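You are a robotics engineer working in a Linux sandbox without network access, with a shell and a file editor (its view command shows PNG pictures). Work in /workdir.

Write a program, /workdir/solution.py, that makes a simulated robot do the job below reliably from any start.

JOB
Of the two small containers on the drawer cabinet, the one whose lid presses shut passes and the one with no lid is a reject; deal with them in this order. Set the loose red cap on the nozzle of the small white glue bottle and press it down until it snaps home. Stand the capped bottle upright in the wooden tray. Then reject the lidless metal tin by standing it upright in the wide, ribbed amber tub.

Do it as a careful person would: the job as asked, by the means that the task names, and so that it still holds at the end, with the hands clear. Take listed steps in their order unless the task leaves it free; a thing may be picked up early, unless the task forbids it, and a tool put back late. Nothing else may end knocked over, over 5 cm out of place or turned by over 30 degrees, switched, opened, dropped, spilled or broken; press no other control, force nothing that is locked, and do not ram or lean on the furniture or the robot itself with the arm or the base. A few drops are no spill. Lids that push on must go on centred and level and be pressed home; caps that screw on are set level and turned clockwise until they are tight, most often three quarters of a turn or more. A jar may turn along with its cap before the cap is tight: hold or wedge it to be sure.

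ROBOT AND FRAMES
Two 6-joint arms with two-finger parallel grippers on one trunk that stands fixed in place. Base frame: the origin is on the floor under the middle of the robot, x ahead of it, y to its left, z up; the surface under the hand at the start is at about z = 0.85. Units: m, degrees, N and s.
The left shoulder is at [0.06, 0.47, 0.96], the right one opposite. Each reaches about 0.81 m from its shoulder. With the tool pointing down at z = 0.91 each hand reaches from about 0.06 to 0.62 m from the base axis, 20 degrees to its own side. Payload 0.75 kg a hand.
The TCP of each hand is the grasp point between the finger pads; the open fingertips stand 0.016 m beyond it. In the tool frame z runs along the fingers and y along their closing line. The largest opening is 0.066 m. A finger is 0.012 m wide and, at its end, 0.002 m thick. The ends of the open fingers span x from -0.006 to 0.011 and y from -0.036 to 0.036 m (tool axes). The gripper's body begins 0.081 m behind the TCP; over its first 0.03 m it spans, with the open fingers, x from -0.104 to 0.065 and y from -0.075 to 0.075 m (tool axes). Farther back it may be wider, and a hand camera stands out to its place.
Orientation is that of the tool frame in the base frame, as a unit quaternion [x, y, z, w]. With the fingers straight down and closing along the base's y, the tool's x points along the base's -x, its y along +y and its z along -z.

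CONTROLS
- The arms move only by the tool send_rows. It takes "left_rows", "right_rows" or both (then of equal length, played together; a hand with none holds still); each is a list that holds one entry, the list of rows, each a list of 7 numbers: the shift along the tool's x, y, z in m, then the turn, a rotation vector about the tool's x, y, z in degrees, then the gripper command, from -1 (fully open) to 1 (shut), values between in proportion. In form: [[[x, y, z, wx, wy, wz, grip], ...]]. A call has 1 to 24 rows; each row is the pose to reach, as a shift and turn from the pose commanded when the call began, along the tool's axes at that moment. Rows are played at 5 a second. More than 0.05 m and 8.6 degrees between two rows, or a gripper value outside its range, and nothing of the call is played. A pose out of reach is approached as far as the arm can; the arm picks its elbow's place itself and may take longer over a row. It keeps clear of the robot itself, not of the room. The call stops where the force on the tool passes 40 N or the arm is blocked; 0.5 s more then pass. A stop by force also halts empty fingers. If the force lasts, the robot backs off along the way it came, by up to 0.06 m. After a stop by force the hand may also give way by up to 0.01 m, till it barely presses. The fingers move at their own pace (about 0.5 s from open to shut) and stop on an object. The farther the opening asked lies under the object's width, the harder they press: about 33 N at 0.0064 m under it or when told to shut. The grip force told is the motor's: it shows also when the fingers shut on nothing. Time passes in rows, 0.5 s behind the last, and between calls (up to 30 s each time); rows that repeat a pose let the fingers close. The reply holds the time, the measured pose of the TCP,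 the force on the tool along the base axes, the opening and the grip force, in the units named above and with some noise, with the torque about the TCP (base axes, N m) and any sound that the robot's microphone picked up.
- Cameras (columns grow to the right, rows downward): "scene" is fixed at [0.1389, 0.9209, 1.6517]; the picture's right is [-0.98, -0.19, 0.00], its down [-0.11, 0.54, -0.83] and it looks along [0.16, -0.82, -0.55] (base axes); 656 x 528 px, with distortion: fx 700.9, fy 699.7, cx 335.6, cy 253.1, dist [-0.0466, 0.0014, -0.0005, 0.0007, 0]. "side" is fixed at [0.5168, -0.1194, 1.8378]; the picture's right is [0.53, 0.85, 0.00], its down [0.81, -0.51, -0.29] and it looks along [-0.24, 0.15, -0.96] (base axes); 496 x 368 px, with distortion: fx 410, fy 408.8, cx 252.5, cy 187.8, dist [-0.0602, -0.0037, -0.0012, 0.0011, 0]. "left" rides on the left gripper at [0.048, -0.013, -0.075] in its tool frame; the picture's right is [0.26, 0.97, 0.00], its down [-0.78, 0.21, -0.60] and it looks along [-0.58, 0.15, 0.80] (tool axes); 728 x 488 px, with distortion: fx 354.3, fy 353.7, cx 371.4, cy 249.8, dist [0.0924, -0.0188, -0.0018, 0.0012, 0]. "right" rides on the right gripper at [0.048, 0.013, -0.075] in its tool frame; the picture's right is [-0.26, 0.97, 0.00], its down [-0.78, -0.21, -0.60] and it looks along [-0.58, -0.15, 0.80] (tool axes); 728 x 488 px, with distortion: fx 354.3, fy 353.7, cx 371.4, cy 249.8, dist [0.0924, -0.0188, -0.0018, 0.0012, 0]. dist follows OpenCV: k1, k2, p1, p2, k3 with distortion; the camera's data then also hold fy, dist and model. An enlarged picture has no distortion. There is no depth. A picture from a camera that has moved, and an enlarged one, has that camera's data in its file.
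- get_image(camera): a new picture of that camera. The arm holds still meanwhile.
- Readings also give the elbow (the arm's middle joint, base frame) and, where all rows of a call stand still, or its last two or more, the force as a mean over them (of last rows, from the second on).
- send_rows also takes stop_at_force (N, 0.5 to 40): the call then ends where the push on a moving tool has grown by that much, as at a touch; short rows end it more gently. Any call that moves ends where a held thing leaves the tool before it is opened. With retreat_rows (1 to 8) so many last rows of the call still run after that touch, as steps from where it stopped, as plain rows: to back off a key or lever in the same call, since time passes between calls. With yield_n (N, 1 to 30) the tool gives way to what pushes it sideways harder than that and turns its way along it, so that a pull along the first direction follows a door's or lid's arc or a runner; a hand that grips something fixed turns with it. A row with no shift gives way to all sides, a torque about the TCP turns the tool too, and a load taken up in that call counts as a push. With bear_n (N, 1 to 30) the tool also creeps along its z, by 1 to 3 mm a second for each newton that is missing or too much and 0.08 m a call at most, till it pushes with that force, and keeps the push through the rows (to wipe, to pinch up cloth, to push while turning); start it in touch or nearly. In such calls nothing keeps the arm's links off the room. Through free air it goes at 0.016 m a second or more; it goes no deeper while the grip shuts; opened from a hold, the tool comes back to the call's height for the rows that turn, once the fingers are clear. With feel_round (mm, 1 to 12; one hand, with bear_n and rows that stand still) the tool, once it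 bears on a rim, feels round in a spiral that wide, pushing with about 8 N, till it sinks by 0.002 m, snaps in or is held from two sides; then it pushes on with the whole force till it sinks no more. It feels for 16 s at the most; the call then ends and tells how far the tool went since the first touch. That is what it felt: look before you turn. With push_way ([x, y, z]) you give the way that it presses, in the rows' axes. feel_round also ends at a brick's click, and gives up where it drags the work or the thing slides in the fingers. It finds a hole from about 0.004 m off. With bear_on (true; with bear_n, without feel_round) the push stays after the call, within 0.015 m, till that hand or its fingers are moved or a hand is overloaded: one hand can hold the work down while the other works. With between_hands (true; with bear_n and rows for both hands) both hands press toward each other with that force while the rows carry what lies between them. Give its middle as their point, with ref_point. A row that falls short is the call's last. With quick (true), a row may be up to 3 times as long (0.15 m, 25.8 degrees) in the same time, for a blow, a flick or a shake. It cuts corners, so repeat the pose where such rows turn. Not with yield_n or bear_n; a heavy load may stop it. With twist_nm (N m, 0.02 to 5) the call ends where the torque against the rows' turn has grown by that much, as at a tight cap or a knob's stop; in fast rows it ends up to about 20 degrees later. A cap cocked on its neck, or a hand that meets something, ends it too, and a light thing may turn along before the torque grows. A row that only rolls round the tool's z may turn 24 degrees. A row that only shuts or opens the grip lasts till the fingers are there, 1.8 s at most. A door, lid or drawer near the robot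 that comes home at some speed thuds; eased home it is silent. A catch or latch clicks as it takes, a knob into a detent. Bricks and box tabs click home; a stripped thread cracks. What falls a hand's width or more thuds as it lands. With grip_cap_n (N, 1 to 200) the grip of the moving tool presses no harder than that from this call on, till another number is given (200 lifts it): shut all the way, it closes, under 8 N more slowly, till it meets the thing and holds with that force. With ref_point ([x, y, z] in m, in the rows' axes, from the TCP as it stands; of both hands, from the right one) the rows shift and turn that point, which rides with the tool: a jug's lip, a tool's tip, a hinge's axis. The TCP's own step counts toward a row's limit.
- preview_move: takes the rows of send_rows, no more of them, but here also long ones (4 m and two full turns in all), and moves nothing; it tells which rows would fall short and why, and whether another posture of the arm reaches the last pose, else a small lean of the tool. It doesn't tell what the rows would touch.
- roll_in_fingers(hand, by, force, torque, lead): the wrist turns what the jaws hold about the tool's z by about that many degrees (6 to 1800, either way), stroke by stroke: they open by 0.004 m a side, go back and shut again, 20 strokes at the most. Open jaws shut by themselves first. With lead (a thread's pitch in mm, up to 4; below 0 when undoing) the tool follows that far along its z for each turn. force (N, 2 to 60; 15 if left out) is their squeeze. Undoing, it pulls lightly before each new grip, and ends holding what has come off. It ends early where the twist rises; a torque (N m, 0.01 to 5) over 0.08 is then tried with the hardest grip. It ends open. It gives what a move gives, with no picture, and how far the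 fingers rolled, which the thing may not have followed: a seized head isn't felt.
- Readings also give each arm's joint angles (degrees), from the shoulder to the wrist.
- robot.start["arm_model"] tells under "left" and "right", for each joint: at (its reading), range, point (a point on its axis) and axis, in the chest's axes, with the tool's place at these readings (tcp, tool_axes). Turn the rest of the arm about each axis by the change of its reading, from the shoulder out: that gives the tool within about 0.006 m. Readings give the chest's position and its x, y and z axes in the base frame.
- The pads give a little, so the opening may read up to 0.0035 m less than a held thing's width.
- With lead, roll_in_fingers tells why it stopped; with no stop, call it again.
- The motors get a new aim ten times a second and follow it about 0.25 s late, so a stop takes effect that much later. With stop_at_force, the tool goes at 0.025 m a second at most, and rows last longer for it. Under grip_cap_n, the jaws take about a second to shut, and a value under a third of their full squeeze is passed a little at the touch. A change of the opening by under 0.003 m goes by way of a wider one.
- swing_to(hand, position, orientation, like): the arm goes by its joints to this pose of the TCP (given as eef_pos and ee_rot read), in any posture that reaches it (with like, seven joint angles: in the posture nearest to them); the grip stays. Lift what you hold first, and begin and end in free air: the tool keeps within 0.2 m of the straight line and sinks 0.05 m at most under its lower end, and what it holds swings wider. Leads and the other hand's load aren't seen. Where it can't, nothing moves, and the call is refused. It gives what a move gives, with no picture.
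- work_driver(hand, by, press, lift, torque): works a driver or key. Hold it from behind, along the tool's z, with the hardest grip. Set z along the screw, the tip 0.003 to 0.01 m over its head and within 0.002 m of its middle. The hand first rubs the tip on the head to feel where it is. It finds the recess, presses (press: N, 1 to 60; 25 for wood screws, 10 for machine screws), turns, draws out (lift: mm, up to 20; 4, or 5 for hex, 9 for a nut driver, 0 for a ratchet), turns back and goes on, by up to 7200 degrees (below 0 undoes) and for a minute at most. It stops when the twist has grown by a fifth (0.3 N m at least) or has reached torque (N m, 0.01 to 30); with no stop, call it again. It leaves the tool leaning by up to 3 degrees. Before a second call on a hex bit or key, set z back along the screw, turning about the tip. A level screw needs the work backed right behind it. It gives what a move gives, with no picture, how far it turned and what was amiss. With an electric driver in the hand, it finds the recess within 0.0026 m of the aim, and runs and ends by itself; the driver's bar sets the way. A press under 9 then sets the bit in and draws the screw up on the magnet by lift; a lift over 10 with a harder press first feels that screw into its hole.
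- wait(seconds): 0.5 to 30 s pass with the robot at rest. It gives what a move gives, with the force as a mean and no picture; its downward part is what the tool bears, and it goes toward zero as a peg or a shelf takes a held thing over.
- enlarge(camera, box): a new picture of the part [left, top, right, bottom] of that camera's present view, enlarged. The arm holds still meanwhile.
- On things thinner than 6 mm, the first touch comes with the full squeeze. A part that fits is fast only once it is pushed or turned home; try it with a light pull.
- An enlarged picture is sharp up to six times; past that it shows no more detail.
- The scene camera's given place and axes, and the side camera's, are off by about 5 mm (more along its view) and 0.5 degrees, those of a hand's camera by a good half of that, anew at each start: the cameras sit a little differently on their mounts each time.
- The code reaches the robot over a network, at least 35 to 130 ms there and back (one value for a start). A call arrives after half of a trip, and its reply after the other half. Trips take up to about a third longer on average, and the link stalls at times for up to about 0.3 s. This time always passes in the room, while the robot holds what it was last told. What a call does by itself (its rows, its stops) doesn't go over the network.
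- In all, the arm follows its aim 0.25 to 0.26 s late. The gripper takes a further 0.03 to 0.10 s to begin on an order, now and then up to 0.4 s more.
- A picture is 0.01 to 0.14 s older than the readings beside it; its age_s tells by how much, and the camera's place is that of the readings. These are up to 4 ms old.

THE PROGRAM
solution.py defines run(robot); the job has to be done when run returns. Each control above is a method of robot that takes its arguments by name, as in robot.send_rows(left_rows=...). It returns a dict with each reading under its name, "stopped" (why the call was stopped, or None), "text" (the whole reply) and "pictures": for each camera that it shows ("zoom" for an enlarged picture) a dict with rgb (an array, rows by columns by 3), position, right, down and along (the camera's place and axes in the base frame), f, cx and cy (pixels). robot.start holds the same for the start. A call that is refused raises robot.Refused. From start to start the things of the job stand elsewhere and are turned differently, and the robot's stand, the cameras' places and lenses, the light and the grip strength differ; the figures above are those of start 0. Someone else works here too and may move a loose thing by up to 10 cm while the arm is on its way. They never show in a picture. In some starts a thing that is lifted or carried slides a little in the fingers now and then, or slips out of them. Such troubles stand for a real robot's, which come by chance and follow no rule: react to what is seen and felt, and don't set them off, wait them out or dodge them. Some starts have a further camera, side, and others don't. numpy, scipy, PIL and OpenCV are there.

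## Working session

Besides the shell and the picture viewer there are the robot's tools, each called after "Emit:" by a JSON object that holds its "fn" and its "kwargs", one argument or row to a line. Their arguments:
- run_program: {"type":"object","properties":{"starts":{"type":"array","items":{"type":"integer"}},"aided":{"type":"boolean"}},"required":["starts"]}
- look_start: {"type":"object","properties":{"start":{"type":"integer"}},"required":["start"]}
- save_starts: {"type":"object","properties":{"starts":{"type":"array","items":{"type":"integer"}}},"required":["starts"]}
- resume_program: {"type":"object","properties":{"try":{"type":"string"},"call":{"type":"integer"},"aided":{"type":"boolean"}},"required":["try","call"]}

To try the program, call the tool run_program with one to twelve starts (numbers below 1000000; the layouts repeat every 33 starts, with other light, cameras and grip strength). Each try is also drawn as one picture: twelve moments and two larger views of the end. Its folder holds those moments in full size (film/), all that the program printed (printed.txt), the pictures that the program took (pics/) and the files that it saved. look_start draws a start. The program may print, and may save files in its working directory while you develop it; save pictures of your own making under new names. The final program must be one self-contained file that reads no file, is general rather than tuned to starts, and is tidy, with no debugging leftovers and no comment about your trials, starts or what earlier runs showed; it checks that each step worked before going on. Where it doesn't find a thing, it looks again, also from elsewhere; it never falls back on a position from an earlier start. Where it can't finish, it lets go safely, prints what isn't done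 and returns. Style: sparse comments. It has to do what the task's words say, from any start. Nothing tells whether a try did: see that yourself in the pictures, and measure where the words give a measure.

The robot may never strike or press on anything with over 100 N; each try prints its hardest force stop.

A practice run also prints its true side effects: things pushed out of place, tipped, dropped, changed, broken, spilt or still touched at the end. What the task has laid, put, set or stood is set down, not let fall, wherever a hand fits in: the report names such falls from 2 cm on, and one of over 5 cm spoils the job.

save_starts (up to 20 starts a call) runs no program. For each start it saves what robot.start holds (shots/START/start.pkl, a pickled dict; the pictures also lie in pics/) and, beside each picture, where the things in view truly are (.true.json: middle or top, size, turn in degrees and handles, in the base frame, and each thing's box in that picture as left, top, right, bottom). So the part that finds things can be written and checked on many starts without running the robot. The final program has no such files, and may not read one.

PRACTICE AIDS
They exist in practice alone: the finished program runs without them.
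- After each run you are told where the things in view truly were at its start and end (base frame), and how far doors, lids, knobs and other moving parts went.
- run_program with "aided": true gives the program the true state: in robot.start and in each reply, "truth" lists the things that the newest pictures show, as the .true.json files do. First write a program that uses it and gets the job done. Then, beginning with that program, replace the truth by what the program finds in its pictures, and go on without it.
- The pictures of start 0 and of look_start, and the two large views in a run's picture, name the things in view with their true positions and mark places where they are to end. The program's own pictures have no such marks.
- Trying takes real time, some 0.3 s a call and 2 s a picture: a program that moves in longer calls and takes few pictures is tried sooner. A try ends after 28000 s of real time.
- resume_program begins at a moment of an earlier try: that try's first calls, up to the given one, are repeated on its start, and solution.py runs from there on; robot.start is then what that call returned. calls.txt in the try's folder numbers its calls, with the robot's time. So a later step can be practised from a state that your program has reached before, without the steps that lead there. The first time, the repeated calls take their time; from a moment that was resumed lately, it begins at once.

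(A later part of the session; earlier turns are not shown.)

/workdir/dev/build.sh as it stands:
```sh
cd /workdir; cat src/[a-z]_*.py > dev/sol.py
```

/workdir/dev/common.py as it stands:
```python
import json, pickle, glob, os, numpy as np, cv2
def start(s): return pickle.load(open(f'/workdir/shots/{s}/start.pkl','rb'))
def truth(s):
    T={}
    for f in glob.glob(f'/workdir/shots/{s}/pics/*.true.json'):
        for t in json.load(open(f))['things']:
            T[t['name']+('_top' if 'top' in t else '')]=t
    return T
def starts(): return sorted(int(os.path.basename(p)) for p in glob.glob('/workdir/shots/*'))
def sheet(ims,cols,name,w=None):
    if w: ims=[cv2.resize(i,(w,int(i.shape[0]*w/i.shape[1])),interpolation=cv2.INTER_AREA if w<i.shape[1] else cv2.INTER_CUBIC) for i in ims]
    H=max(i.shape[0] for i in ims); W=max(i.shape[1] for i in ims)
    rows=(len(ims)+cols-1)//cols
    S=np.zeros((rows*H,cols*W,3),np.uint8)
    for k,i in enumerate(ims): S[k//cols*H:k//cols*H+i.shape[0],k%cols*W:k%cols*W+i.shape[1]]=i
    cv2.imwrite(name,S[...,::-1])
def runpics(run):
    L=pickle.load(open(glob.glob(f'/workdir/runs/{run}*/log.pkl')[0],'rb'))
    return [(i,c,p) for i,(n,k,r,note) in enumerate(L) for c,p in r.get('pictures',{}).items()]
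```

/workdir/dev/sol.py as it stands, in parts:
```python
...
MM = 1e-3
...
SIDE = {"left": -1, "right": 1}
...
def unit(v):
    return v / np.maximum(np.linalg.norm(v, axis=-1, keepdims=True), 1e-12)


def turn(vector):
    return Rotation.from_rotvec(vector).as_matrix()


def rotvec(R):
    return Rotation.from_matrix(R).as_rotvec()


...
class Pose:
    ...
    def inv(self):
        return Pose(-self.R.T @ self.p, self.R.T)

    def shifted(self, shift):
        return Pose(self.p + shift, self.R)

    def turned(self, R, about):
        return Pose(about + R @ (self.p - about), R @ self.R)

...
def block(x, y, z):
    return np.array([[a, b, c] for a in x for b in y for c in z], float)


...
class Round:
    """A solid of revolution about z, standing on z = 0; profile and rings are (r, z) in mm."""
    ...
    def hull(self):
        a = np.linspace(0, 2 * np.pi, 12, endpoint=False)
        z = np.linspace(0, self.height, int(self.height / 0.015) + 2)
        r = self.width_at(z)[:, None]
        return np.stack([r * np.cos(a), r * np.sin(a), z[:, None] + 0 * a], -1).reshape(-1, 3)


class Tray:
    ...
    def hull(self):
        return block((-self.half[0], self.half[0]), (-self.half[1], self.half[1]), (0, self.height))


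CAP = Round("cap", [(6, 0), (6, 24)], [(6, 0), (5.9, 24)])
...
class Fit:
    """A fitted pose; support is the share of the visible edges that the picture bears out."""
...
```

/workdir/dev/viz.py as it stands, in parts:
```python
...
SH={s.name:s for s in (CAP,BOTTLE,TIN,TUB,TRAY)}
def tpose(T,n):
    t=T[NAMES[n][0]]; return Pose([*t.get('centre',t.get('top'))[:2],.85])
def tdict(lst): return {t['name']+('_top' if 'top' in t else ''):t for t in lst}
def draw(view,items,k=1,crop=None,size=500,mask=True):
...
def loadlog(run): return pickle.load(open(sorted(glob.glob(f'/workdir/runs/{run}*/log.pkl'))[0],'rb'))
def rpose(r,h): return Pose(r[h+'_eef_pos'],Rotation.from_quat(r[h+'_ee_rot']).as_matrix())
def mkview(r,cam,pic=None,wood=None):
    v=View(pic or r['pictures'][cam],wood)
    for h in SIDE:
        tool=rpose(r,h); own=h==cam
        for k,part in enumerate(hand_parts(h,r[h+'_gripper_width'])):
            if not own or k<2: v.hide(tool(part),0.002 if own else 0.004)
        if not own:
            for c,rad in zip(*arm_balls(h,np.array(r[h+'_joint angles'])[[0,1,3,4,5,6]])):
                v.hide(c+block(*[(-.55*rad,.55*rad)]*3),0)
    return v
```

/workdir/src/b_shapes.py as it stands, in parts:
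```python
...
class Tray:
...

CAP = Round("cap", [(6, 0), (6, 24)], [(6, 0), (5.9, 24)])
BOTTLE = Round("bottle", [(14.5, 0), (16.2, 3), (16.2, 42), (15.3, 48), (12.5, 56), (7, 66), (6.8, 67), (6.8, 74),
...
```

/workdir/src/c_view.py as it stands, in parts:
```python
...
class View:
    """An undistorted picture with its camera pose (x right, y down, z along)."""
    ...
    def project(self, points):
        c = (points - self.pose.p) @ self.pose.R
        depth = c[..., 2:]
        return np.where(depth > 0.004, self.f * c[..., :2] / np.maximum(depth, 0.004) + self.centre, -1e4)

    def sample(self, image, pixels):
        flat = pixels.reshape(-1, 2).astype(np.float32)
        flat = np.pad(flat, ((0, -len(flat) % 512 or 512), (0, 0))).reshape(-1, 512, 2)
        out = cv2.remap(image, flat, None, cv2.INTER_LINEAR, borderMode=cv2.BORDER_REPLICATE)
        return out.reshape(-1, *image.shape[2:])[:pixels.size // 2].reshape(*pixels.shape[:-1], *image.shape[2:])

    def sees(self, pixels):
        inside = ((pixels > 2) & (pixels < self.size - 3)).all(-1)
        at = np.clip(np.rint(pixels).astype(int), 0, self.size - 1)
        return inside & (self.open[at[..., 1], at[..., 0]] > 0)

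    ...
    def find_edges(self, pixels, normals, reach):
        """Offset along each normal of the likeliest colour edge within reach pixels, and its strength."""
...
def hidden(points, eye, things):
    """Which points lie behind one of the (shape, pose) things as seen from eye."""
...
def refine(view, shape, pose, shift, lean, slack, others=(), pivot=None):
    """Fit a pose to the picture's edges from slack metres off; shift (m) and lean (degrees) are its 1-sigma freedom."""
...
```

View /workdir/v/a.png

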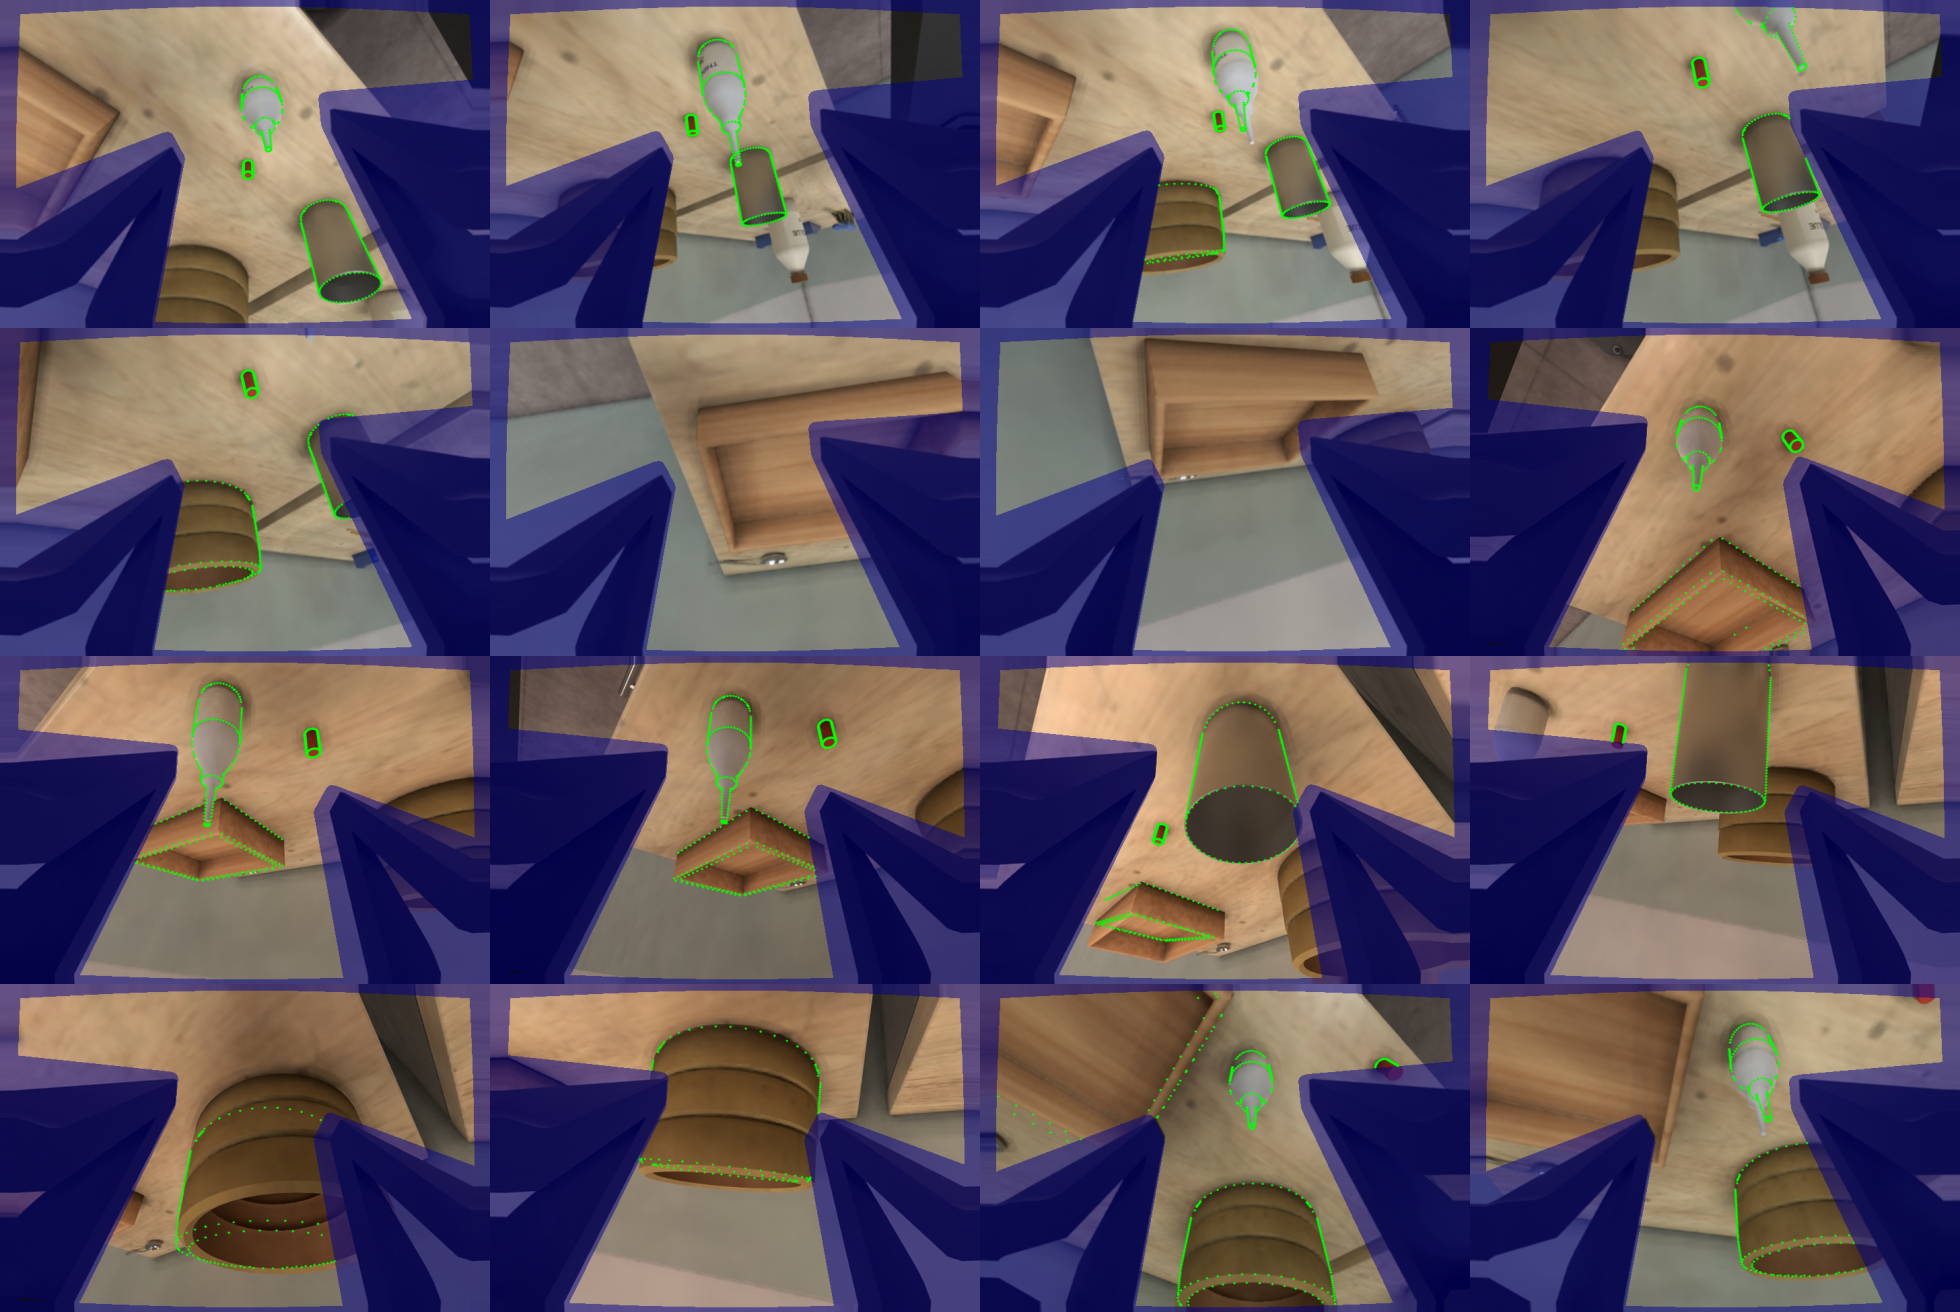

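```bash
cd /workdir/dev; cat >> viz.py <<'E'
class Group:
    name='group'
    def __init__(s,items): s.items=items; s.height=0; s.radius=1
    def edges(s,eye):
        P,N=[],[]
        for sh,pose in s.items:
            p,n=sh.edges(pose.inv()(eye)); p=pose(p); k=~hidden(p,eye,s.items)
            if sh is CAP: k&=np.arange(len(k))%3==0
            P.append(p[k]); N.append(n[k]@pose.R.T)
        return np.vstack(P),np.vstack(N)
    def distance(s,p): return np.ones(p.shape[:-1])
def camfit(v,items,tool,inits):
    """returns E with true tool = E * read tool"""
    G=Group(items); best=None
    for E in inits:
        f=Fit(E.inv())
        dist=.2
        piv=v.pose([0,0,dist])
        for slack in (.012,):
            f=refine(v,G,f.pose,.015,4,slack,pivot=piv)
        if best is None or f.support>best.support: best=f
    best=refine(v,G,best.pose,.03,6,.003,pivot=piv)
    return best.pose.inv(),best.support
E
cat > t_cam.py <<'E'
from viz import *
D=pickle.load(open('D.pkl','rb')); rng=np.random.default_rng(0); prev={}
for d in D:
    h=d['h']; v=mkview(d['r'],h,d['pic']); tool=rpose(d['r'],h); items=[(SH[n],tpose(d['T'],n)) for n in SH]
    key=(d['run'],h); inits=[]
    for k in range(8 if key in prev else 30):
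        if key in prev: w,t=prev[key]; w=w+rng.normal(0,.02,3)*(k>0); t=t+rng.normal(0,.003,3)*(k>0)
        else: w=rng.normal(0,.045,3); t=rng.normal(0,.004,3)
        inits.append(tool*Pose(t,turn(w))*tool.inv())
    E,sup=camfit(v,items,tool,inits); d['E']=E; d['sup']=sup
    X=tool.inv()*E*tool
    if sup>.55: prev[key]=(rotvec(X.R),X.p)
    q=np.array(d['r'][h+'_joint angles'])[[0,1,3,4,5,6]]
    print(d['run'][-3:],h[0],'%.2f'%sup,np.round(q).astype(int),'rot tool',np.degrees(rotvec(X.R)).round(1),'dp tool',(X.p*1e3).round(1),'dp world',(tool.R@X.p*1e3).round(1))
pickle.dump(D,open('D.pkl','wb'))
E
time python3 t_cam.py
```

```text
t1/ r 0.66 [59 40 42  0 99  0] rot tool [-1.6  0.7  2.5] dp tool [ 7.4 -6.4 -0.5] dp world [ 1.7 -9.6  0.5]
t1/ r 0.45 [61 24 72 -6 72 23] rot tool [-0.7  0.8  2.9] dp tool [ 4.8 -6.8  4.1] dp world [ 1.5 -7.6 -5. ]
t1/ r 0.64 [ 55  12  94  13  47 -25] rot tool [-1.6 -0.4  3. ] dp tool [ 8.  -4.3  2. ] dp world [ 2.5 -6.9 -5.7]
t1/ r 0.61 [ 59   2 113   1  21  -1] rot tool [-0.8 -0.2  3.5] dp tool [ 7.7 -6.3  5.5] dp world [ 4.6 -4.7 -9.2]
t1/ r 0.61 [59 13 89  0 53  0] rot tool [-1.4  0.2  3.2] dp tool [ 7.5 -6.4  3.3] dp world [ 2.7 -7.9 -6.2]
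t1/ r 0.54 [58 42 39 -5 85 21] rot tool [-1.2  2.3  3.2] dp tool [ 1.2 -7.1  1. ] dp world [ 3.4 -6.2 -1.3]
t1/ r 0.61 [ 53  26  72  11  55 -22] rot tool [-1.7  0.4  3.1] dp tool [ 6.6 -5.2 -1.7] dp world [ 2.7 -8.  -1.7]
t1/ r 0.63 [56 16 95  1 26 -1] rot tool [-0.7  0.6  3.2] dp tool [ 5.1 -6.7  1.3] dp world [ 3.9 -6.1 -4.4]
t1/ r 0.67 [56 28 66  0 61  0] rot tool [-1.9  1.8  3.6] dp tool [ 3.  -6.7  0.5] dp world [ 4.2 -5.9 -1.8]
t1/ r 0.55 [30 16 83  1 82  0] rot tool [-2.5  3.6  2.7] dp tool [ 2.4 -6.6 -6.8] dp world [ 1.4 -6.9  6.7]
t1/ r 0.58 [ 33   4 101  -6  63  24] rot tool [-0.2  3.3  3.3] dp tool [ 0.5 -2.5 -3. ] dp world [-0.8 -2.6  2.8]
t1/ r 0.61 [ 25  -8 117  15  44 -29] rot tool [-0.8  1.3  3.4] dp tool [2.6 1.3 3. ] dp world [-1.5  0.4 -3.9]
t1/ r 0.44 [ 30 -17 133   1  20  -1] rot tool [-0.5  3.   4.2] dp tool [ 0.1 -1.7  5.1] dp world [ 3.8  0.3 -3.7]
t1/ r 0.68 [ 30  -6 114   1  48  -1] rot tool [-1.1  2.8  3.6] dp tool [ 0.7 -1.7 -1.3] dp world [-0.2 -2.1  0.9]
t1/ l 0.57 [58 37 49  0 95  0] rot tool [-2.9  2.3  4.8] dp tool [-0.   4.2  3.4] dp world [ 3.6  2.2 -3.4]
t1/ l 0.50 [ 56  23  75   6  70 -23] rot tool [-1.1  2.8  6. ] dp tool [3.6 2.3 3.8] dp world [ 1.6  3.1 -4.5]
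t1/ l 0.58 [ 62  11  96 -13  47  25] rot tool [-2.1  0.7  6.7] dp tool [-1.7  3.7  8.4] dp world [ 6.5 -0.9 -6.6]
t1/ l 0.60 [ 59   2 115  -1  21   1] rot tool [-0.3  1.6  7.2] dp tool [ 2.6 -1.3  9.5] dp world [ 1.3 -4.6 -8.8]
t1/ l 0.51 [58 12 92  0 52  0] rot tool [-1.8  1.7  6.6] dp tool [1.2 3.1 8.9] dp world [ 4.  -0.6 -8.6]
t1/ l 0.61 [39 15 84  0 82  0] rot tool [-3.5  1.7  5.4] dp tool [-0.8  3.2  4.6] dp world [ 2.6  2.  -4.6]
t1/ l 0.64 [ 36   5 100   6  63 -25] rot tool [-1.3  2.9  6.3] dp tool [1.3 1.5 6.2] dp world [ 1.2  0.6 -6.3]
t1/ l 0.70 [ 44  -6 117 -14  44  28] rot tool [-2.   1.9  6.9] dp tool [-4.2  2.7  7.7] dp world [ 7.8 -0.4 -4.8]
t1/ l 0.64 [ 39 -16 133  -1  21   1] rot tool [-0.4  1.9  7.5] dp tool [ 1.5 -1.8  9.2] dp world [ 2.9 -4.6 -7.8]
t1/ l 0.69 [ 39  -6 113   0  48   0] rot tool [-1.7  1.9  6.9] dp tool [-0.1  2.   8. ] dp world [ 3.9 -0.6 -7.3]
t1/ l 0.57 [ 28  28  65   6  74 -23] rot tool [-2.4  2.4  5.7] dp tool [-2.4 -2.2 11.2] dp world [  1.5  -5.3 -10.2]
t1/ l 0.60 [ 33  17  88 -12  49  23] rot tool [-2.1 -0.1  6.4] dp tool [-2.9  2.  12.8] dp world [  8.7  -0.1 -10. ]
t1/ l 0.54 [ 30   8 107  -1  23   1] rot tool [-2.1  0.5  6.1] dp tool [ 2.5 -7.9 15.9] dp world [  3.9 -11.2 -13.5]
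t1/ l 0.59 [29 18 82  0 55  0] rot tool [-2.1  2.6  4.7] dp tool [-5.4 -0.9 15.2] dp world [  9.2  -6.4 -11.7]
t15 r 0.53 [51 23 71  0 86  0] rot tool [ 3.5  1.7 -0.7] dp tool [ 0.1 -6.1  1. ] dp world [ 4.7 -4.  -1. ]
t15 r 0.59 [53 11 91 -6 66 24] rot tool [ 3.3 -0.6 -1.6] dp tool [ 0.4 -5.3  3.6] dp world [ 3.1 -4.3 -3.5]
t15 r 0.38 [ 46   0 109  14  44 -27] rot tool [ 2.3  0.6 -3.9] dp tool [-1.3 -5.5 21.3] dp world [  9.6   8.3 -18. ]
t15 r 0.49 [ 51 -10 126   1  20   0] rot tool [ 0.6  0.7 -3.1] dp tool [ 6.5 -1.2  3.7] dp world [-0.4 -2.3 -7.2]
t15 r 0.52 [ 51   1 105   0  49   0] rot tool [ 2.4  0.7 -2.5] dp tool [ 4.  -4.4  4.5] dp world [ 2.3 -4.1 -5.8]
t15 r 0.57 [63 31 57  0 92  0] rot tool [ 3.1  1.4 -0.3] dp tool [ 1.5 -6.6  1.3] dp world [ 5.2 -4.3 -1.2]
t15 r 0.59 [65 18 81 -6 68 24] rot tool [ 4.  -0.5 -1.9] dp tool [ 1.3 -5.7  5.1] dp world [ 3.9 -4.2 -5.2]
t15 r 0.68 [ 60   6 101  13  46 -25] rot tool [ 1.6  2.  -2.3] dp tool [ 6.9 -1.3  2.5] dp world [ 0.2 -5.  -5.5]
t15 r 0.61 [ 63  -3 119  -1  20   1] rot tool [ 1.3 -0.  -3.7] dp tool [ 9.2 -0.6  4.7] dp world [-0.9 -3.3 -9.8]
t15 r 0.52 [63  7 97  0 51  0] rot tool [ 2.3  0.7 -2.6] dp tool [ 5.2 -5.6  5. ] dp world [ 3.9 -4.8 -6.8]
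t15 r 0.58 [ 33  -8 113   1  76   0] rot tool [ 5.8 -3.1 -1.4] dp tool [ 8.  -5.9 14.3] dp world [ -3.7  -9.2 -14.3]
t15 r 0.61 [ 37 -21 125  -6  62  26] rot tool [ 2.9 -3.3 -2.1] dp tool [  2.2 -10.7  17.2] dp world [  4.4  -9.9 -17.3]
t15 r 0.61 [ 24 -33 138  16  49 -32] rot tool [ 1.8  3.  -2. ] dp tool [ 1.5  0.2 -0.6] dp world [-1.2 -1.  -0.3]
t15 r 0.51 [ 32 -48 151   2  32  -2] rot tool [ 2.1  1.6 -2.9] dp tool [1.1 0.4 1.2] dp world [-0.2  0.4 -1.6]
t15 r 0.61 [ 32 -31 135   1  51  -1] rot tool [ 2.   3.1 -1.6] dp tool [-3.7 -2.9 -7.2] dp world [ 1.8 -2.3  8. ]
t15 l 0.59 [ 59  47  31   5  89 -21] rot tool [-0.6  1.3 -0.4] dp tool [6.9 3.3 8. ] dp world [ 2.4  5.2 -9.4]
t15 l 0.67 [ 64  30  69 -10  56  21] rot tool [-1.4  0.9  1.3] dp tool [ 3.3  5.8 11.8] dp world [  5.9   2.4 -11.9]
t15 l 0.54 [61 18 93  0 27  0] rot tool [-1.   1.2  1.6] dp tool [8.3 3.  7. ] dp world [  1.9   2.7 -10.7]
t15 l 0.58 [61 31 62  0 63  0] rot tool [-1.8  1.1  0.7] dp tool [6.5 4.2 7.6] dp world [ 2.2  4.5 -9.6]
t15 l 0.66 [52  7 96  0 78  0] rot tool [-1.4  1.7  0.4] dp tool [2.4 5.7 3.7] dp world [ 3.   5.5 -3.6]
t15 l 0.61 [ 49  -5 112   6  62 -26] rot tool [-0.5  1.9  0.6] dp tool [4.7 4.  4.6] dp world [ 2.6  4.6 -5.6]
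t15 l 0.71 [ 58 -16 126 -14  45  29] rot tool [-1.6  1.6  0.9] dp tool [0.8 6.2 6.4] dp world [ 5.7  3.6 -5.9]
t15 l 0.70 [ 52 -28 141   0  23   0] rot tool [-0.2  1.9  1. ] dp tool [4.8 4.4 6.4] dp world [ 4.  2. -8.]
t15 l 0.68 [ 52 -15 123   0  48   0] rot tool [-1.1  1.5  0.9] dp tool [3.5 5.1 5.1] dp world [ 3.4  4.  -6.1]
t15 l 0.53 [40 34 53  0 93  0] rot tool [-1.9 -0.3  0.9] dp tool [0.8 7.5 9.8] dp world [ 4.1  6.4 -9.8]
t15 l 0.57 [ 38  21  78   6  70 -23] rot tool [-1.4  0.8  0.6] dp tool [ 0.6  1.3 10.2] dp world [  1.7  -0.8 -10.1]
t15 l 0.56 [ 44  10  99 -13  46  25] rot tool [-0.7  2.  -0.3] dp tool [-2.8  6.1 11.3] dp world [ 9.6  2.4 -8.7]
t15 l 0.58 [ 40   0 117   0  21   1] rot tool [1.3 0.  2.8] dp tool [ 5.5 11.9 12.4] dp world [ 10.9   6.4 -12.9]
t15 l 0.58 [40 10 94  0 52  0] rot tool [ 0.4 -0.   3.2] dp tool [ 2.5 13.4 11.8] dp world [ 10.5   8.7 -11.8]
real	4m45.395s
user	4m44.021s
sys	0m0.541s
```

```bash
cd /workdir/dev; cat > t_z.py <<'E'
from viz import *
D=pickle.load(open('D.pkl','rb')); ims=[]
for k in (2,3,15,17,7,8,20,22):
    d=D[k]; v=View(d['zpic']); n='bottle' if k in (2,3,15,17) else 'cap' if k<10 else 'tin'; sh=SH[n]
    f=refine(v,sh,d['E'].inv()*tpose(d['T'],n),.01,3,.003); print(n,f.support,v.f/354.3)
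    ims.append(draw(v,[(sh,f.pose)],crop=(sh,f.pose),size=490))
sheet(ims,4,'../v/a.png')
E
python3 t_z.py
```

```text
bottle 0.6409600527177446 1.6836014676827546
bottle 0.6941732625637509 1.5207451312447078
bottle 0.49659090114410537 1.7273497036409822
bottle 0.6143575901029169 1.5495342929720575
cap 0.8470588235294118 2.7313011572114028
cap 0.9529411764705882 3.2356759808072257
tin 0.6851347970809842 1.3841377363815974
tin 0.900709219858156 1.2808354501834602
```

View /workdir/v/a.png

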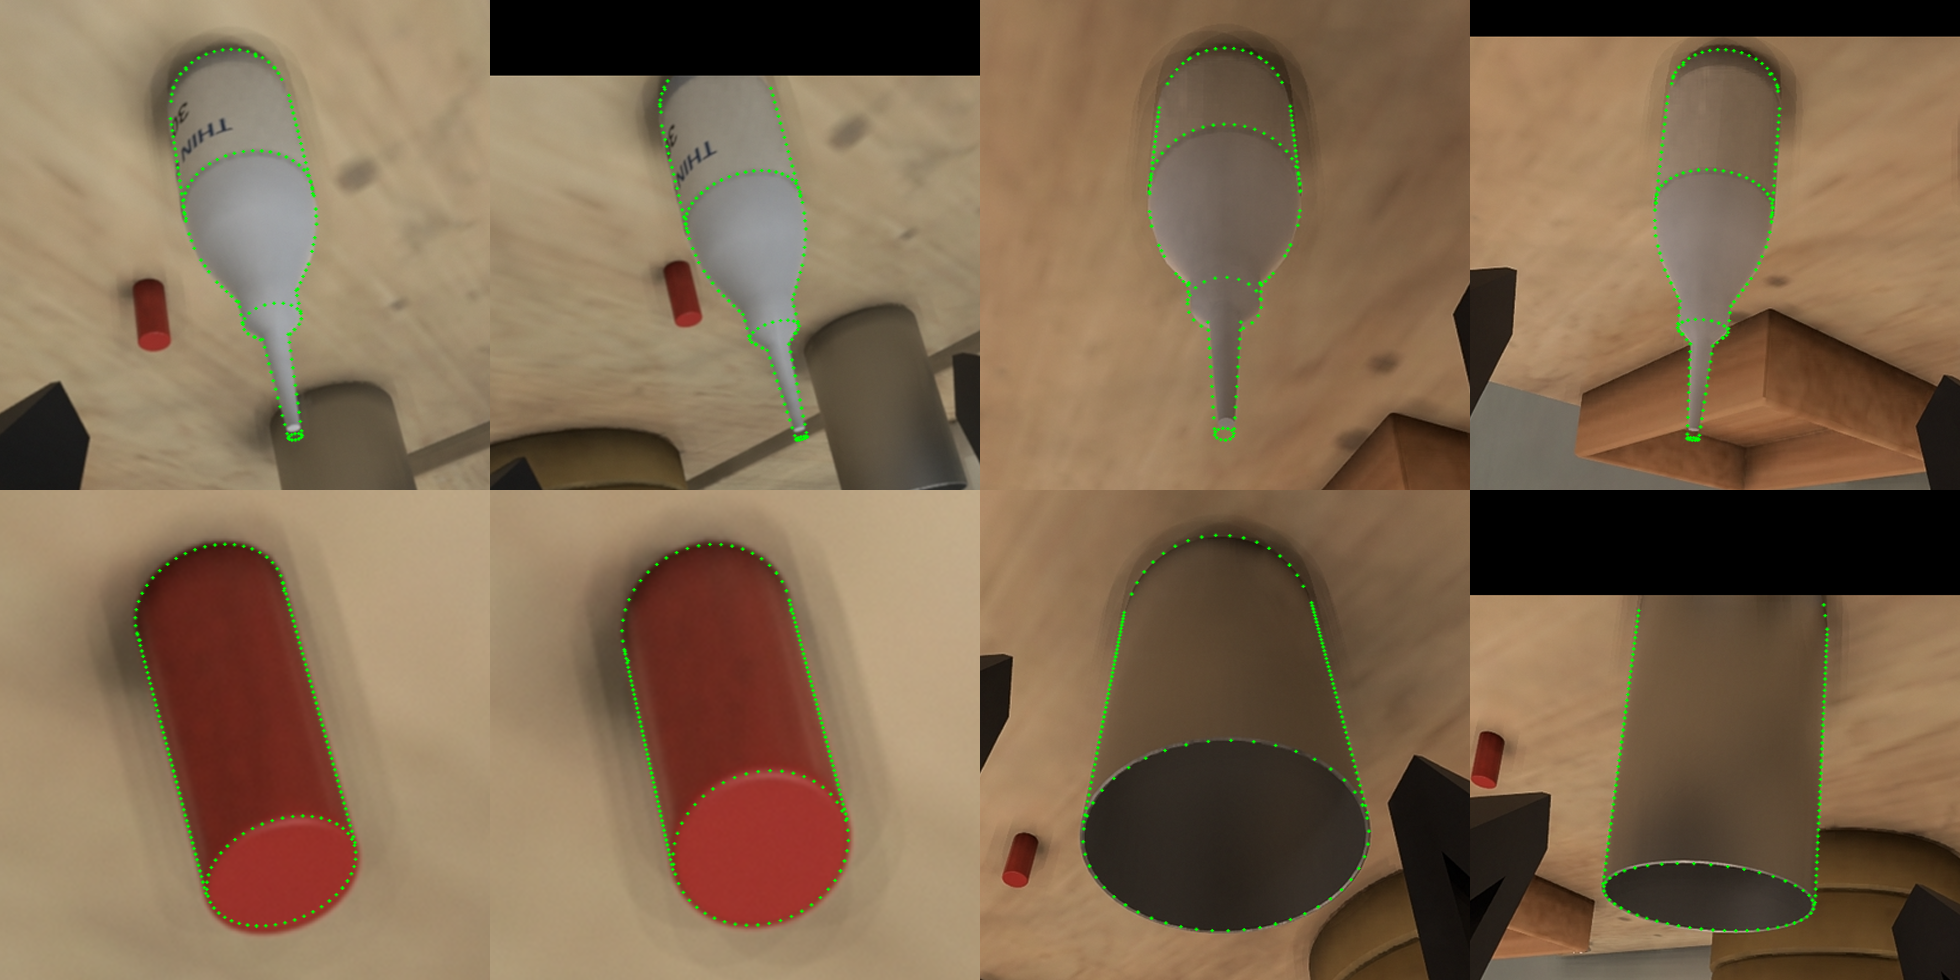

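```bash
cd /workdir/dev; cat > shapefit.py <<'E'
from viz import *
def tagged(sh,eye):
    """edge points with fixed indexing"""
    d,b=np.hypot(eye[0],eye[1]),np.arctan2(eye[1],eye[0]); P,N=[],[]
    pr=sh.profile
    for i in range(len(pr)-1):
        t=(np.arange(sh.cnt[i])+.5)/sh.cnt[i]; rz=pr[i]+t[:,None]*(pr[i+1]-pr[i]); s=unit(pr[i+1]-pr[i]); nr,nz=s[1],-s[0]
        cos=(nr*rz[:,0]-nz*(eye[2]-rz[:,1]))/(max(nr,1e-6)*d); cos=np.where(abs(cos)<.97,cos,np.nan)
        for k in(-1,1):
            a=b+k*np.arccos(cos); P.append(np.c_[rz[:,0]*np.cos(a),rz[:,0]*np.sin(a),rz[:,1]]); N.append(np.c_[nr*np.cos(a),nr*np.sin(a),nz+0*a])
    for r,z in sh.rings:
        a=np.linspace(0,2*np.pi,40,endpoint=False); ring=np.c_[r*np.cos(a),r*np.sin(a),z+0*a]; P.append(ring); N.append(unit(np.cross(np.c_[-np.sin(a),np.cos(a),0*a],ring-eye)))
    return np.vstack(P),np.vstack(N)
def fitshape(make,th,sig,views,its=8,reach0=1.5e-3,reach1=.4e-3):
    th0=th=np.array(th,float); cnt=np.maximum(3,np.linalg.norm(np.diff(make(th).profile,axis=0),axis=1)/make(th).height*70).astype(int)
    def mk(t): s=make(t); s.cnt=cnt; return s
    poses=[p for v,p,sp in views]
    for it in range(its):
        sh=mk(th); n=len(th); H=np.zeros((n+6*len(views),)*2); g=np.zeros(len(H)); H[:n,:n]=np.diag(1/np.array(sig)**2); g[:n]=-(th-th0)/np.array(sig)**2; res=[]
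        for k,(v,p0,sp) in enumerate(views):
            pose=poses[k]; eye=pose.inv()(v.pose.p); P,N=tagged(sh,eye); ok=np.isfinite(P).all(1); P=pose(np.nan_to_num(P)); px=v.project(P)
            ok&=v.sees(px)&~hidden(P,v.pose.p,[(sh,pose)]); m=unit((N@pose.R.T@v.pose.R)[:,:2])[ok]; sc=v.f/((pose.p-v.pose.p)@v.pose.axis)
            reach=max(2.5,np.geomspace(reach0,reach1,its)[it]*sc); off,st=v.find_edges(px[ok],m,reach)
            J=np.zeros((ok.sum(),n+6))
            for j in range(n):
                t=th.copy(); t[j]+=.01; J[:,j]=np.nan_to_num(((v.project(pose(tagged(mk(t),eye)[0]))-px)[ok]*m).sum(1)/.01)
            J[:,:n]=np.clip(J[:,:n],-3*sc*1e-3,3*sc*1e-3)
            c=(P[ok]-v.pose.p)@v.pose.R; sl=v.f/c[:,2:]*np.c_[m,-(m*c[:,:2]).sum(1)/c[:,2]]@v.pose.R.T; ce=pose([0,0,sh.height/2])
            J[:,n:]=np.c_[sl,np.cross(P[ok]-ce,sl)]
            w=np.clip((st-.02)/.12,0,1)/(1+(off/(.4*reach))**2)**2/1.5**2; idx=np.r_[np.arange(n),n+6*k+np.arange(6)]
            H[np.ix_(idx,idx)]+=(J.T*w)@J; g[idx]+=J.T@(w*off); pr=1/np.r_[[sp[0]]*3,[np.radians(sp[1])]*3]**2; i6=idx[n:]
            H[i6,i6]+=pr; g[i6]-=pr*np.r_[ce-p0([0,0,sh.height/2]),rotvec(pose.R@p0.R.T)]; res+=list(np.abs(off[st>.08])/sc*1e3)
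        x=np.linalg.solve(H,g); th=th+x[:n]
        poses=[p.turned(turn(x[n+6*k+3:n+6*k+6]),p([0,0,sh.height/2])).shifted(x[n+6*k:n+6*k+3]) for k,p in enumerate(poses)]
    print('median res mm',np.median(res)); return th,poses
if __name__=='__main__':
    D=pickle.load(open('D.pkl','rb'))
    def views(n,zoom=True,minseen=.7):
        out=[]
        for d in D:
            pic=d['zpic'] if zoom else d['pic']
            if pic is None or d['sup']<.55: continue
            v=mkview(d['r'],d['h'],pic); p=d['E'].inv()*tpose(d['T'],n); px=v.project(p(SH[n].hull()))
            if v.sees(px).mean()<minseen or np.ptp(px,axis=0).max()<(100 if n!='cap' else 60): continue
            f=refine(v,SH[n],p,.003,1,.002 if n in('cap','bottle') else .005)
            if f.support>.4: out.append((v,f.pose,(.004,1.5)))
        print(n,len(out)); return out
    L=loadlog('005'); T=tdict(L[0][2]['truth'])
    def sc(n,i): v=View(L[i][2]['pictures']['zoom']); return [(v,refine(v,SH[n],tpose(T,n).shifted([.006,-.003,0]),.02,.3,.006).pose,(.01,.3))]
    def bottle(t):
        return Round('b',[(t[0],0),(t[1],3),(t[1],t[2]),(t[3],t[4]),(t[5],t[6]),(t[7],t[8]),(t[9],t[10]),(t[11],t[12]),(t[13],t[14]),(t[15],t[16])],[(t[1],t[17]),(t[1],t[18]),(t[11],t[12]),(t[15],t[16])])
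    th=[14.5,16.3,42,15.3,48,12.5,56,9.5,61.5,6.8,66,6.8,73.5,3,77,1.4,102.8,38,6]
    V=views('bottle')+sc('bottle',1); th,ps=fitshape(bottle,th,[.01]+[2]*18,V,its=14); print(th); b=bottle(th); print(b.profile*1e3,b.rings*1e3)
    ims=[draw(V[k][0],[(b,ps[k])],crop=(b,ps[k]),size=490) for k in (1,3,6,-1)]
    cap=lambda t:Round('c',[(t[0],0),(t[0],t[1]-.4)],[(t[2],0),(t[3],t[1])])
    V=views('cap'); th,ps=fitshape(cap,[6,24,6,5.8],[.5]*4,V,reach0=.6e-3,reach1=.3e-3); print(th)
    tin=lambda t:Round('c',[(t[0]-2,0),(t[0],3),(t[0],t[1])],[(t[2],t[4]),(t[3],t[1])])
    V=views('tin')+views('tin',False)+sc('tin',2); th,ps=fitshape(tin,[31.8,100,31,31.4,1],[1]*5,V,reach1=.7e-3); print(th)
    tub=lambda t:Round('c',[(t[0],0),(t[1],12),(t[2],t[9]),(t[3],t[4]),(t[3]-3,t[6])],[(t[0],1),(t[3],t[4]),(t[5],t[6]),(t[7],t[8]),(t[10],t[11])])
    V=views('tub',False,.5)+sc('tub',3); th,ps=fitshape(tub,[89,92,91,88,112,76,113,90,38,85,90,76],[3]*12,V,its=14,reach0=6e-3,reach1=2e-3); print(th); b=tub(th)
    ims+=[draw(V[k][0],[(b,ps[k])],crop=(b,ps[k]),size=490) for k in (1,-4,-2,-1)]
    sheet(ims,4,'../v/a.png')
E
time python3 shapefit.py
```

```text
bottle 11
median res mm 0.0731315791566515
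[ 14.5   16.53  42.36  15.23  48.1   13.78  53.84   9.52  61.6    6.95  66.65   6.49  74.2    2.98  78.37   1.41 101.89  38.64   7.2 ]
[[ 14.5    0.  ]
 [ 16.53   3.  ]
 [ 16.53  42.36]
 [ 15.23  48.1 ]
 [ 13.78  53.84]
 [  9.52  61.6 ]
 [  6.95  66.65]
 [  6.49  74.2 ]
 [  2.98  78.37]
 [  1.41 101.89]] [[ 16.53  38.64]
 [ 16.53   7.2 ]
 [  6.49  74.2 ]
 [  1.41 101.89]]
cap 13
median res mm 0.05929647680266442
[ 5.84 24.29  5.86  5.87]
tin 12
tin 16
median res mm 0.07213760459348836
[ 31.72 100.61  31.57  30.93   1.98]
tub 22
median res mm 0.369379834366798
[ 91.44  91.81  89.98  87.28 111.97  75.66 113.26  91.04  37.84  74.99  88.68  75.14]
real	1m1.736s
user	0m55.014s
sys	0m1.045s
```

View /workdir/v/a.png

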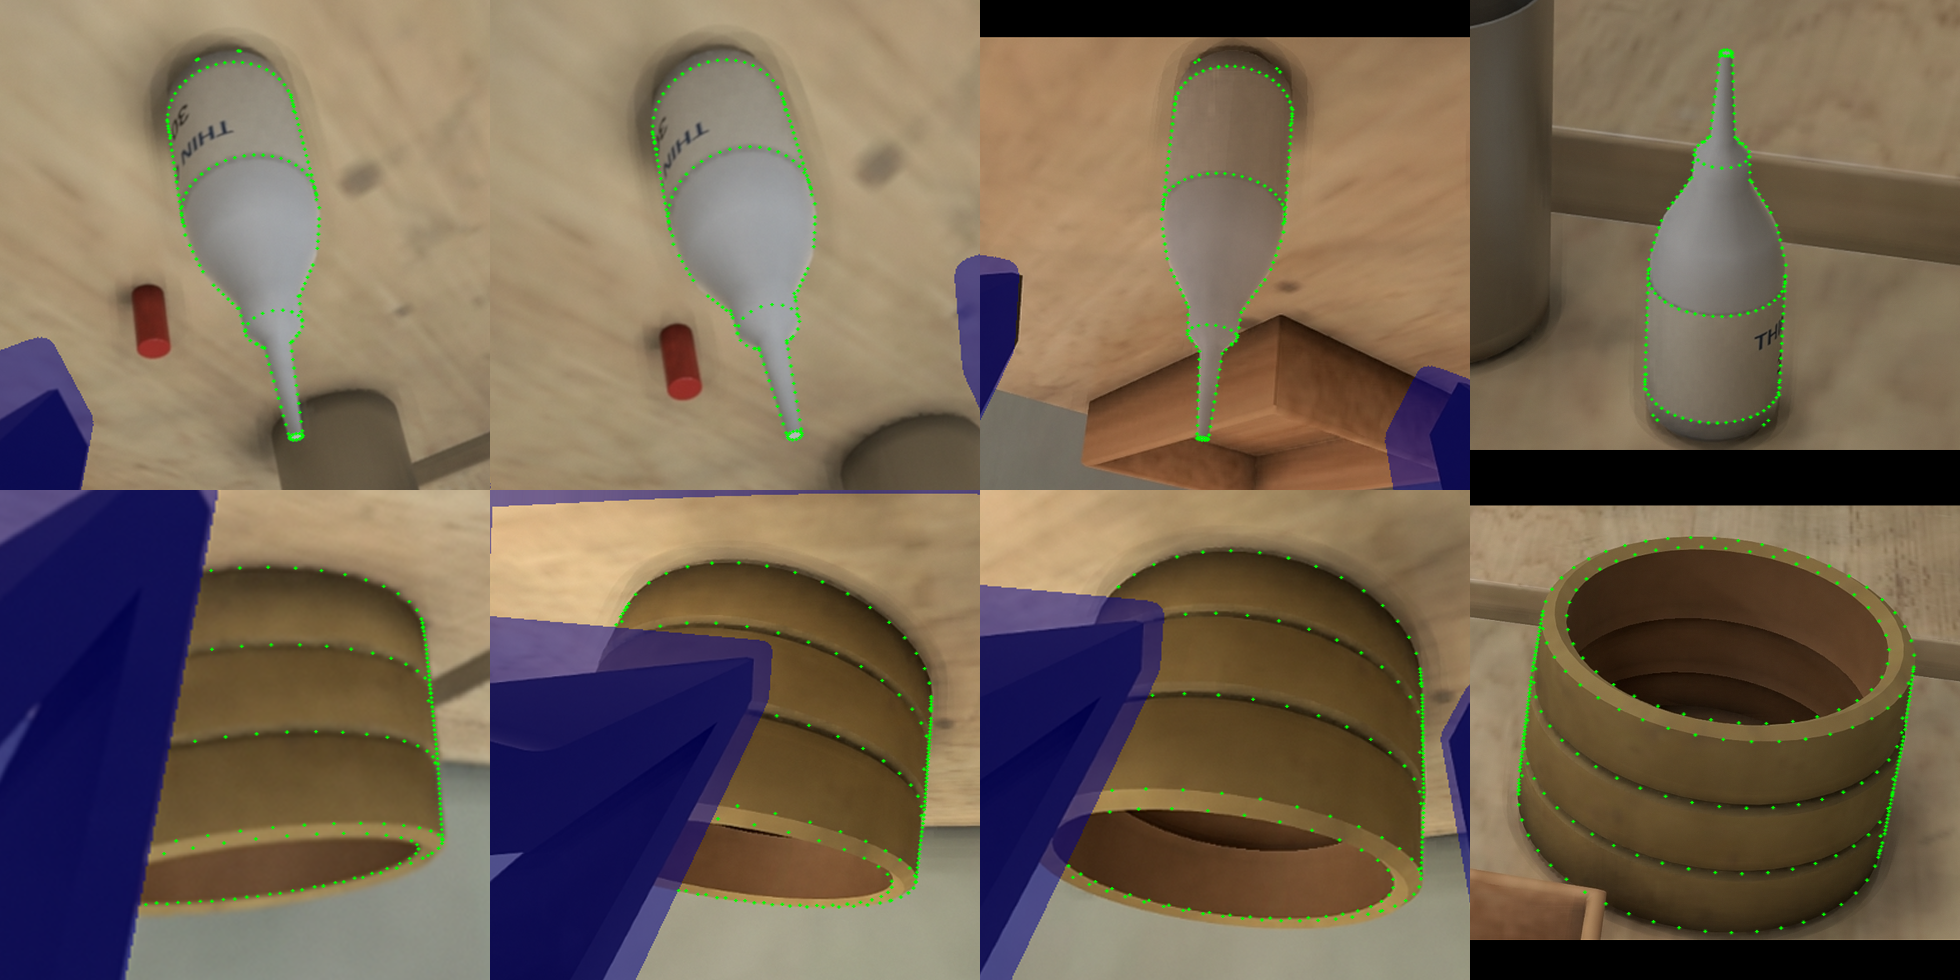

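```bash
cd /workdir; python3 - <<'E'
p='/workdir/src/b_shapes.py'; s=open(p).read()
i=s.index('CAP = Round')
s=s[:i]+'''class Fingers:
    """The edges by which a hand's camera sees its own fingertips, in the tool frame."""
    radius, height = 0.03, 0.0
    CORNERS = np.array([[-17.5, 3.7, -29], [-3.5, 0, 16], [8.5, 0, 16], [8.5, 1.2, 16], [22.5, 12, -29]]) * MM

    def __init__(self, opening):
        t = np.linspace(0.08, 0.92, 12)[:, None]
        points, ways, outward = [], [], []
        for s in (-1, 1):
            corners = (self.CORNERS + [0, opening / 2, 0]) * [1, s, 1]
            for i, out in ((0, [-1, -s, 0]), (1, [0, -s, 1]), (3, [1, 0, 1])):
                points.append(corners[i] + t * (corners[i + 1] - corners[i]))
                ways.append(np.tile(corners[i + 1] - corners[i], (12, 1)))
                outward.append(np.tile(out, (12, 1)))
        self.points, self.ways, self.outward = np.vstack(points), np.vstack(ways), np.vstack(outward)

    def distance(self, points):
        return np.ones(points.shape[:-1])

    def edges(self, eye):
        normals = unit(np.cross(self.ways, self.points - eye))
        return self.points, normals * np.sign((normals * self.outward).sum(1, keepdims=True))


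CAP = Round("cap", [(5.8, 0), (5.8, 24)], [(5.8, 0), (5.8, 24)])
BOTTLE = Round("bottle", [(14.5, 0), (16.5, 3), (16.5, 42.4), (15.3, 48.1), (13.7, 53.8), (9.5, 61.6), (6.95, 66.6),
                          (6.5, 74.2), (3, 78.4), (1.4, 102)], [(16.5, 7.2), (16.5, 38.6), (1.4, 102)])
TIN = Round("tin", [(29.7, 0), (31.7, 3), (31.7, 100.3)], [(31.5, 2), (31, 100.3)])
TUB = Round("tub", [(91.5, 0), (91.8, 12), (90, 75), (87.3, 112), (84, 114.5)],
            [(91.5, 1), (91, 37.8), (89.5, 75), (87.3, 112), (75.7, 113.3)])
TRAY = Tray()
'''
open(p,'w').write(s)
p='/workdir/src/d_search.py'; s=open(p).read()
s+='''

def find_fingers(view, tool, opening):
    """Where the camera sees its own open fingers, which are dark against whatever lies behind them."""
    fingers = Fingers(opening)
    points, normals = fingers.edges(tool.inv()(view.pose.p))
    normals = unit((normals @ tool.R.T @ view.pose.R)[:, :2])
    shifts = block(*[np.arange(-11, 11.1, 1) * MM] * 3)
    pixels = view.project(tool(points)[None] + shifts[:, None])
    light = view.colour[..., 2]
    step = np.clip(view.sample(light, pixels + 3 * normals) - view.sample(light, pixels - 3 * normals), -0.1, 0.5)
    shift = shifts[((step * view.sees(pixels)).mean(1) - 150 * (shifts ** 2).sum(1)).argmax()]
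    return refine(view, fingers, tool.shifted(shift), 0.004, 0.3, 0.0012)
'''
open(p,'w').write(s)
E
sh dev/build.sh; cd dev; cat > t_fing.py <<'E'
from viz import *
from scipy.optimize import least_squares
V=[]
for s in starts():
    d=start(s)
    for h in SIDE:
        v=View(d['pictures'][h]); V.append((v,rpose(d,h),d[h+'_gripper_width'],h,s))
def corners(t): return np.array([[-3.5-t[0]-45*t[1],45*t[2],-29],[-3.5-t[0],0,16],[8.5+t[0],0,16],[8.5+t[0]+t[6],t[3],16],[8.5+t[0]+t[6]+45*t[4],t[3]+45*t[5],-29]])*MM
th=np.array([0,.31,.08,1.2,.31,.24,0])
for it in range(3):
    Fingers.CORNERS=corners(th); M=[]; out=[]
    for v,tool,w,h,s in V:
        f=find_fingers(v,tool,w); out.append((f,tool.R.T@(f.pose.p-tool.p)*1e3))
        P,N=Fingers(w).edges(f.pose.inv()(v.pose.p)); m=unit((N@f.pose.R.T@v.pose.R)[:,:2]); px=v.project(f.pose(P)); off,st=v.find_edges(px,m,10 if it<2 else 4); k=v.sees(px)&(st>.15)
        M.append((px+m*off[:,None],m,k,f.pose))
    def res(x):
        Fingers.CORNERS=corners(x[:7]); r=[]
        for i,((v,tool,w,h,s),(q,m,k,p)) in enumerate(zip(V,M)):
            d=x[7+6*i:13+6*i]; pp=Pose(p.p+d[:3]*MM,turn(np.radians(d[3:]))@tool.R)
            r+=[((v.project(pp(Fingers(w).points))-q)*m).sum(1)[k],(pp.p-tool.p)/3e-3,d[3:]/.2]
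        return np.concatenate(r+[(x[:7]-[0,.31,.08,1.2,.31,.24,0])/[1,.1,.1,1,.1,.2,.3]])
    x=least_squares(res,np.r_[th,np.zeros(6*len(V))],loss='soft_l1',max_nfev=6).x; th=x[:7]; print(th,np.median([f.support for f,_ in out]))
print(corners(th)*1e3)
O=np.array([o for f,o in out]); print(O[::2].mean(0),O[1::2].mean(0),O.std(0),np.abs(O).max(0)); print(np.array([f.support for f,_ in out]))
ims=[]
for k in np.argsort([f.support for f,_ in out])[[0,1,20,40]]:
    ims.append(draw(V[k][0],[(Fingers(V[k][2]),out[k][0].pose)],k=1.3,mask=False)[:450])
sheet(ims,2,'../v/a.png')
E
time python3 t_fing.py
```

```text
[-0.    0.29  0.09  1.2   0.27  0.27  0.  ] 0.4435134558467346
[-0.01  0.24  0.08  1.27  0.22  0.39  0.23] 0.6527777777777778
[-0.64  0.34  0.09  2.45  0.21  0.41 -0.95] 0.7273082942097027
[[-18.31   4.2  -29.  ]
 [ -2.86   0.    16.  ]
 [  7.86   0.    16.  ]
 [  6.91   2.45  16.  ]
 [ 16.29  20.96 -29.  ]]
[-0.93 -0.7  -1.15] [ 0.2   0.84 -1.09] [2.33 2.09 3.1 ] [5.23 5.04 7.12]
[0.74 0.74 0.72 0.74 0.72 0.72 0.75 0.72 0.74 0.71 0.78 0.72 0.74 0.74 0.68 0.74 0.76 0.74 0.74 0.72 0.72 0.74 0.76 0.72 0.7  0.72 0.71 0.74 0.7  0.72 0.74 0.72 0.71 0.75 0.72 0.73 0.72 0.73 0.74
 0.72 0.74 0.72 0.74 0.7  0.71 0.74]
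real	2m2.377s
user	2m3.748s
sys	0m4.349s
```

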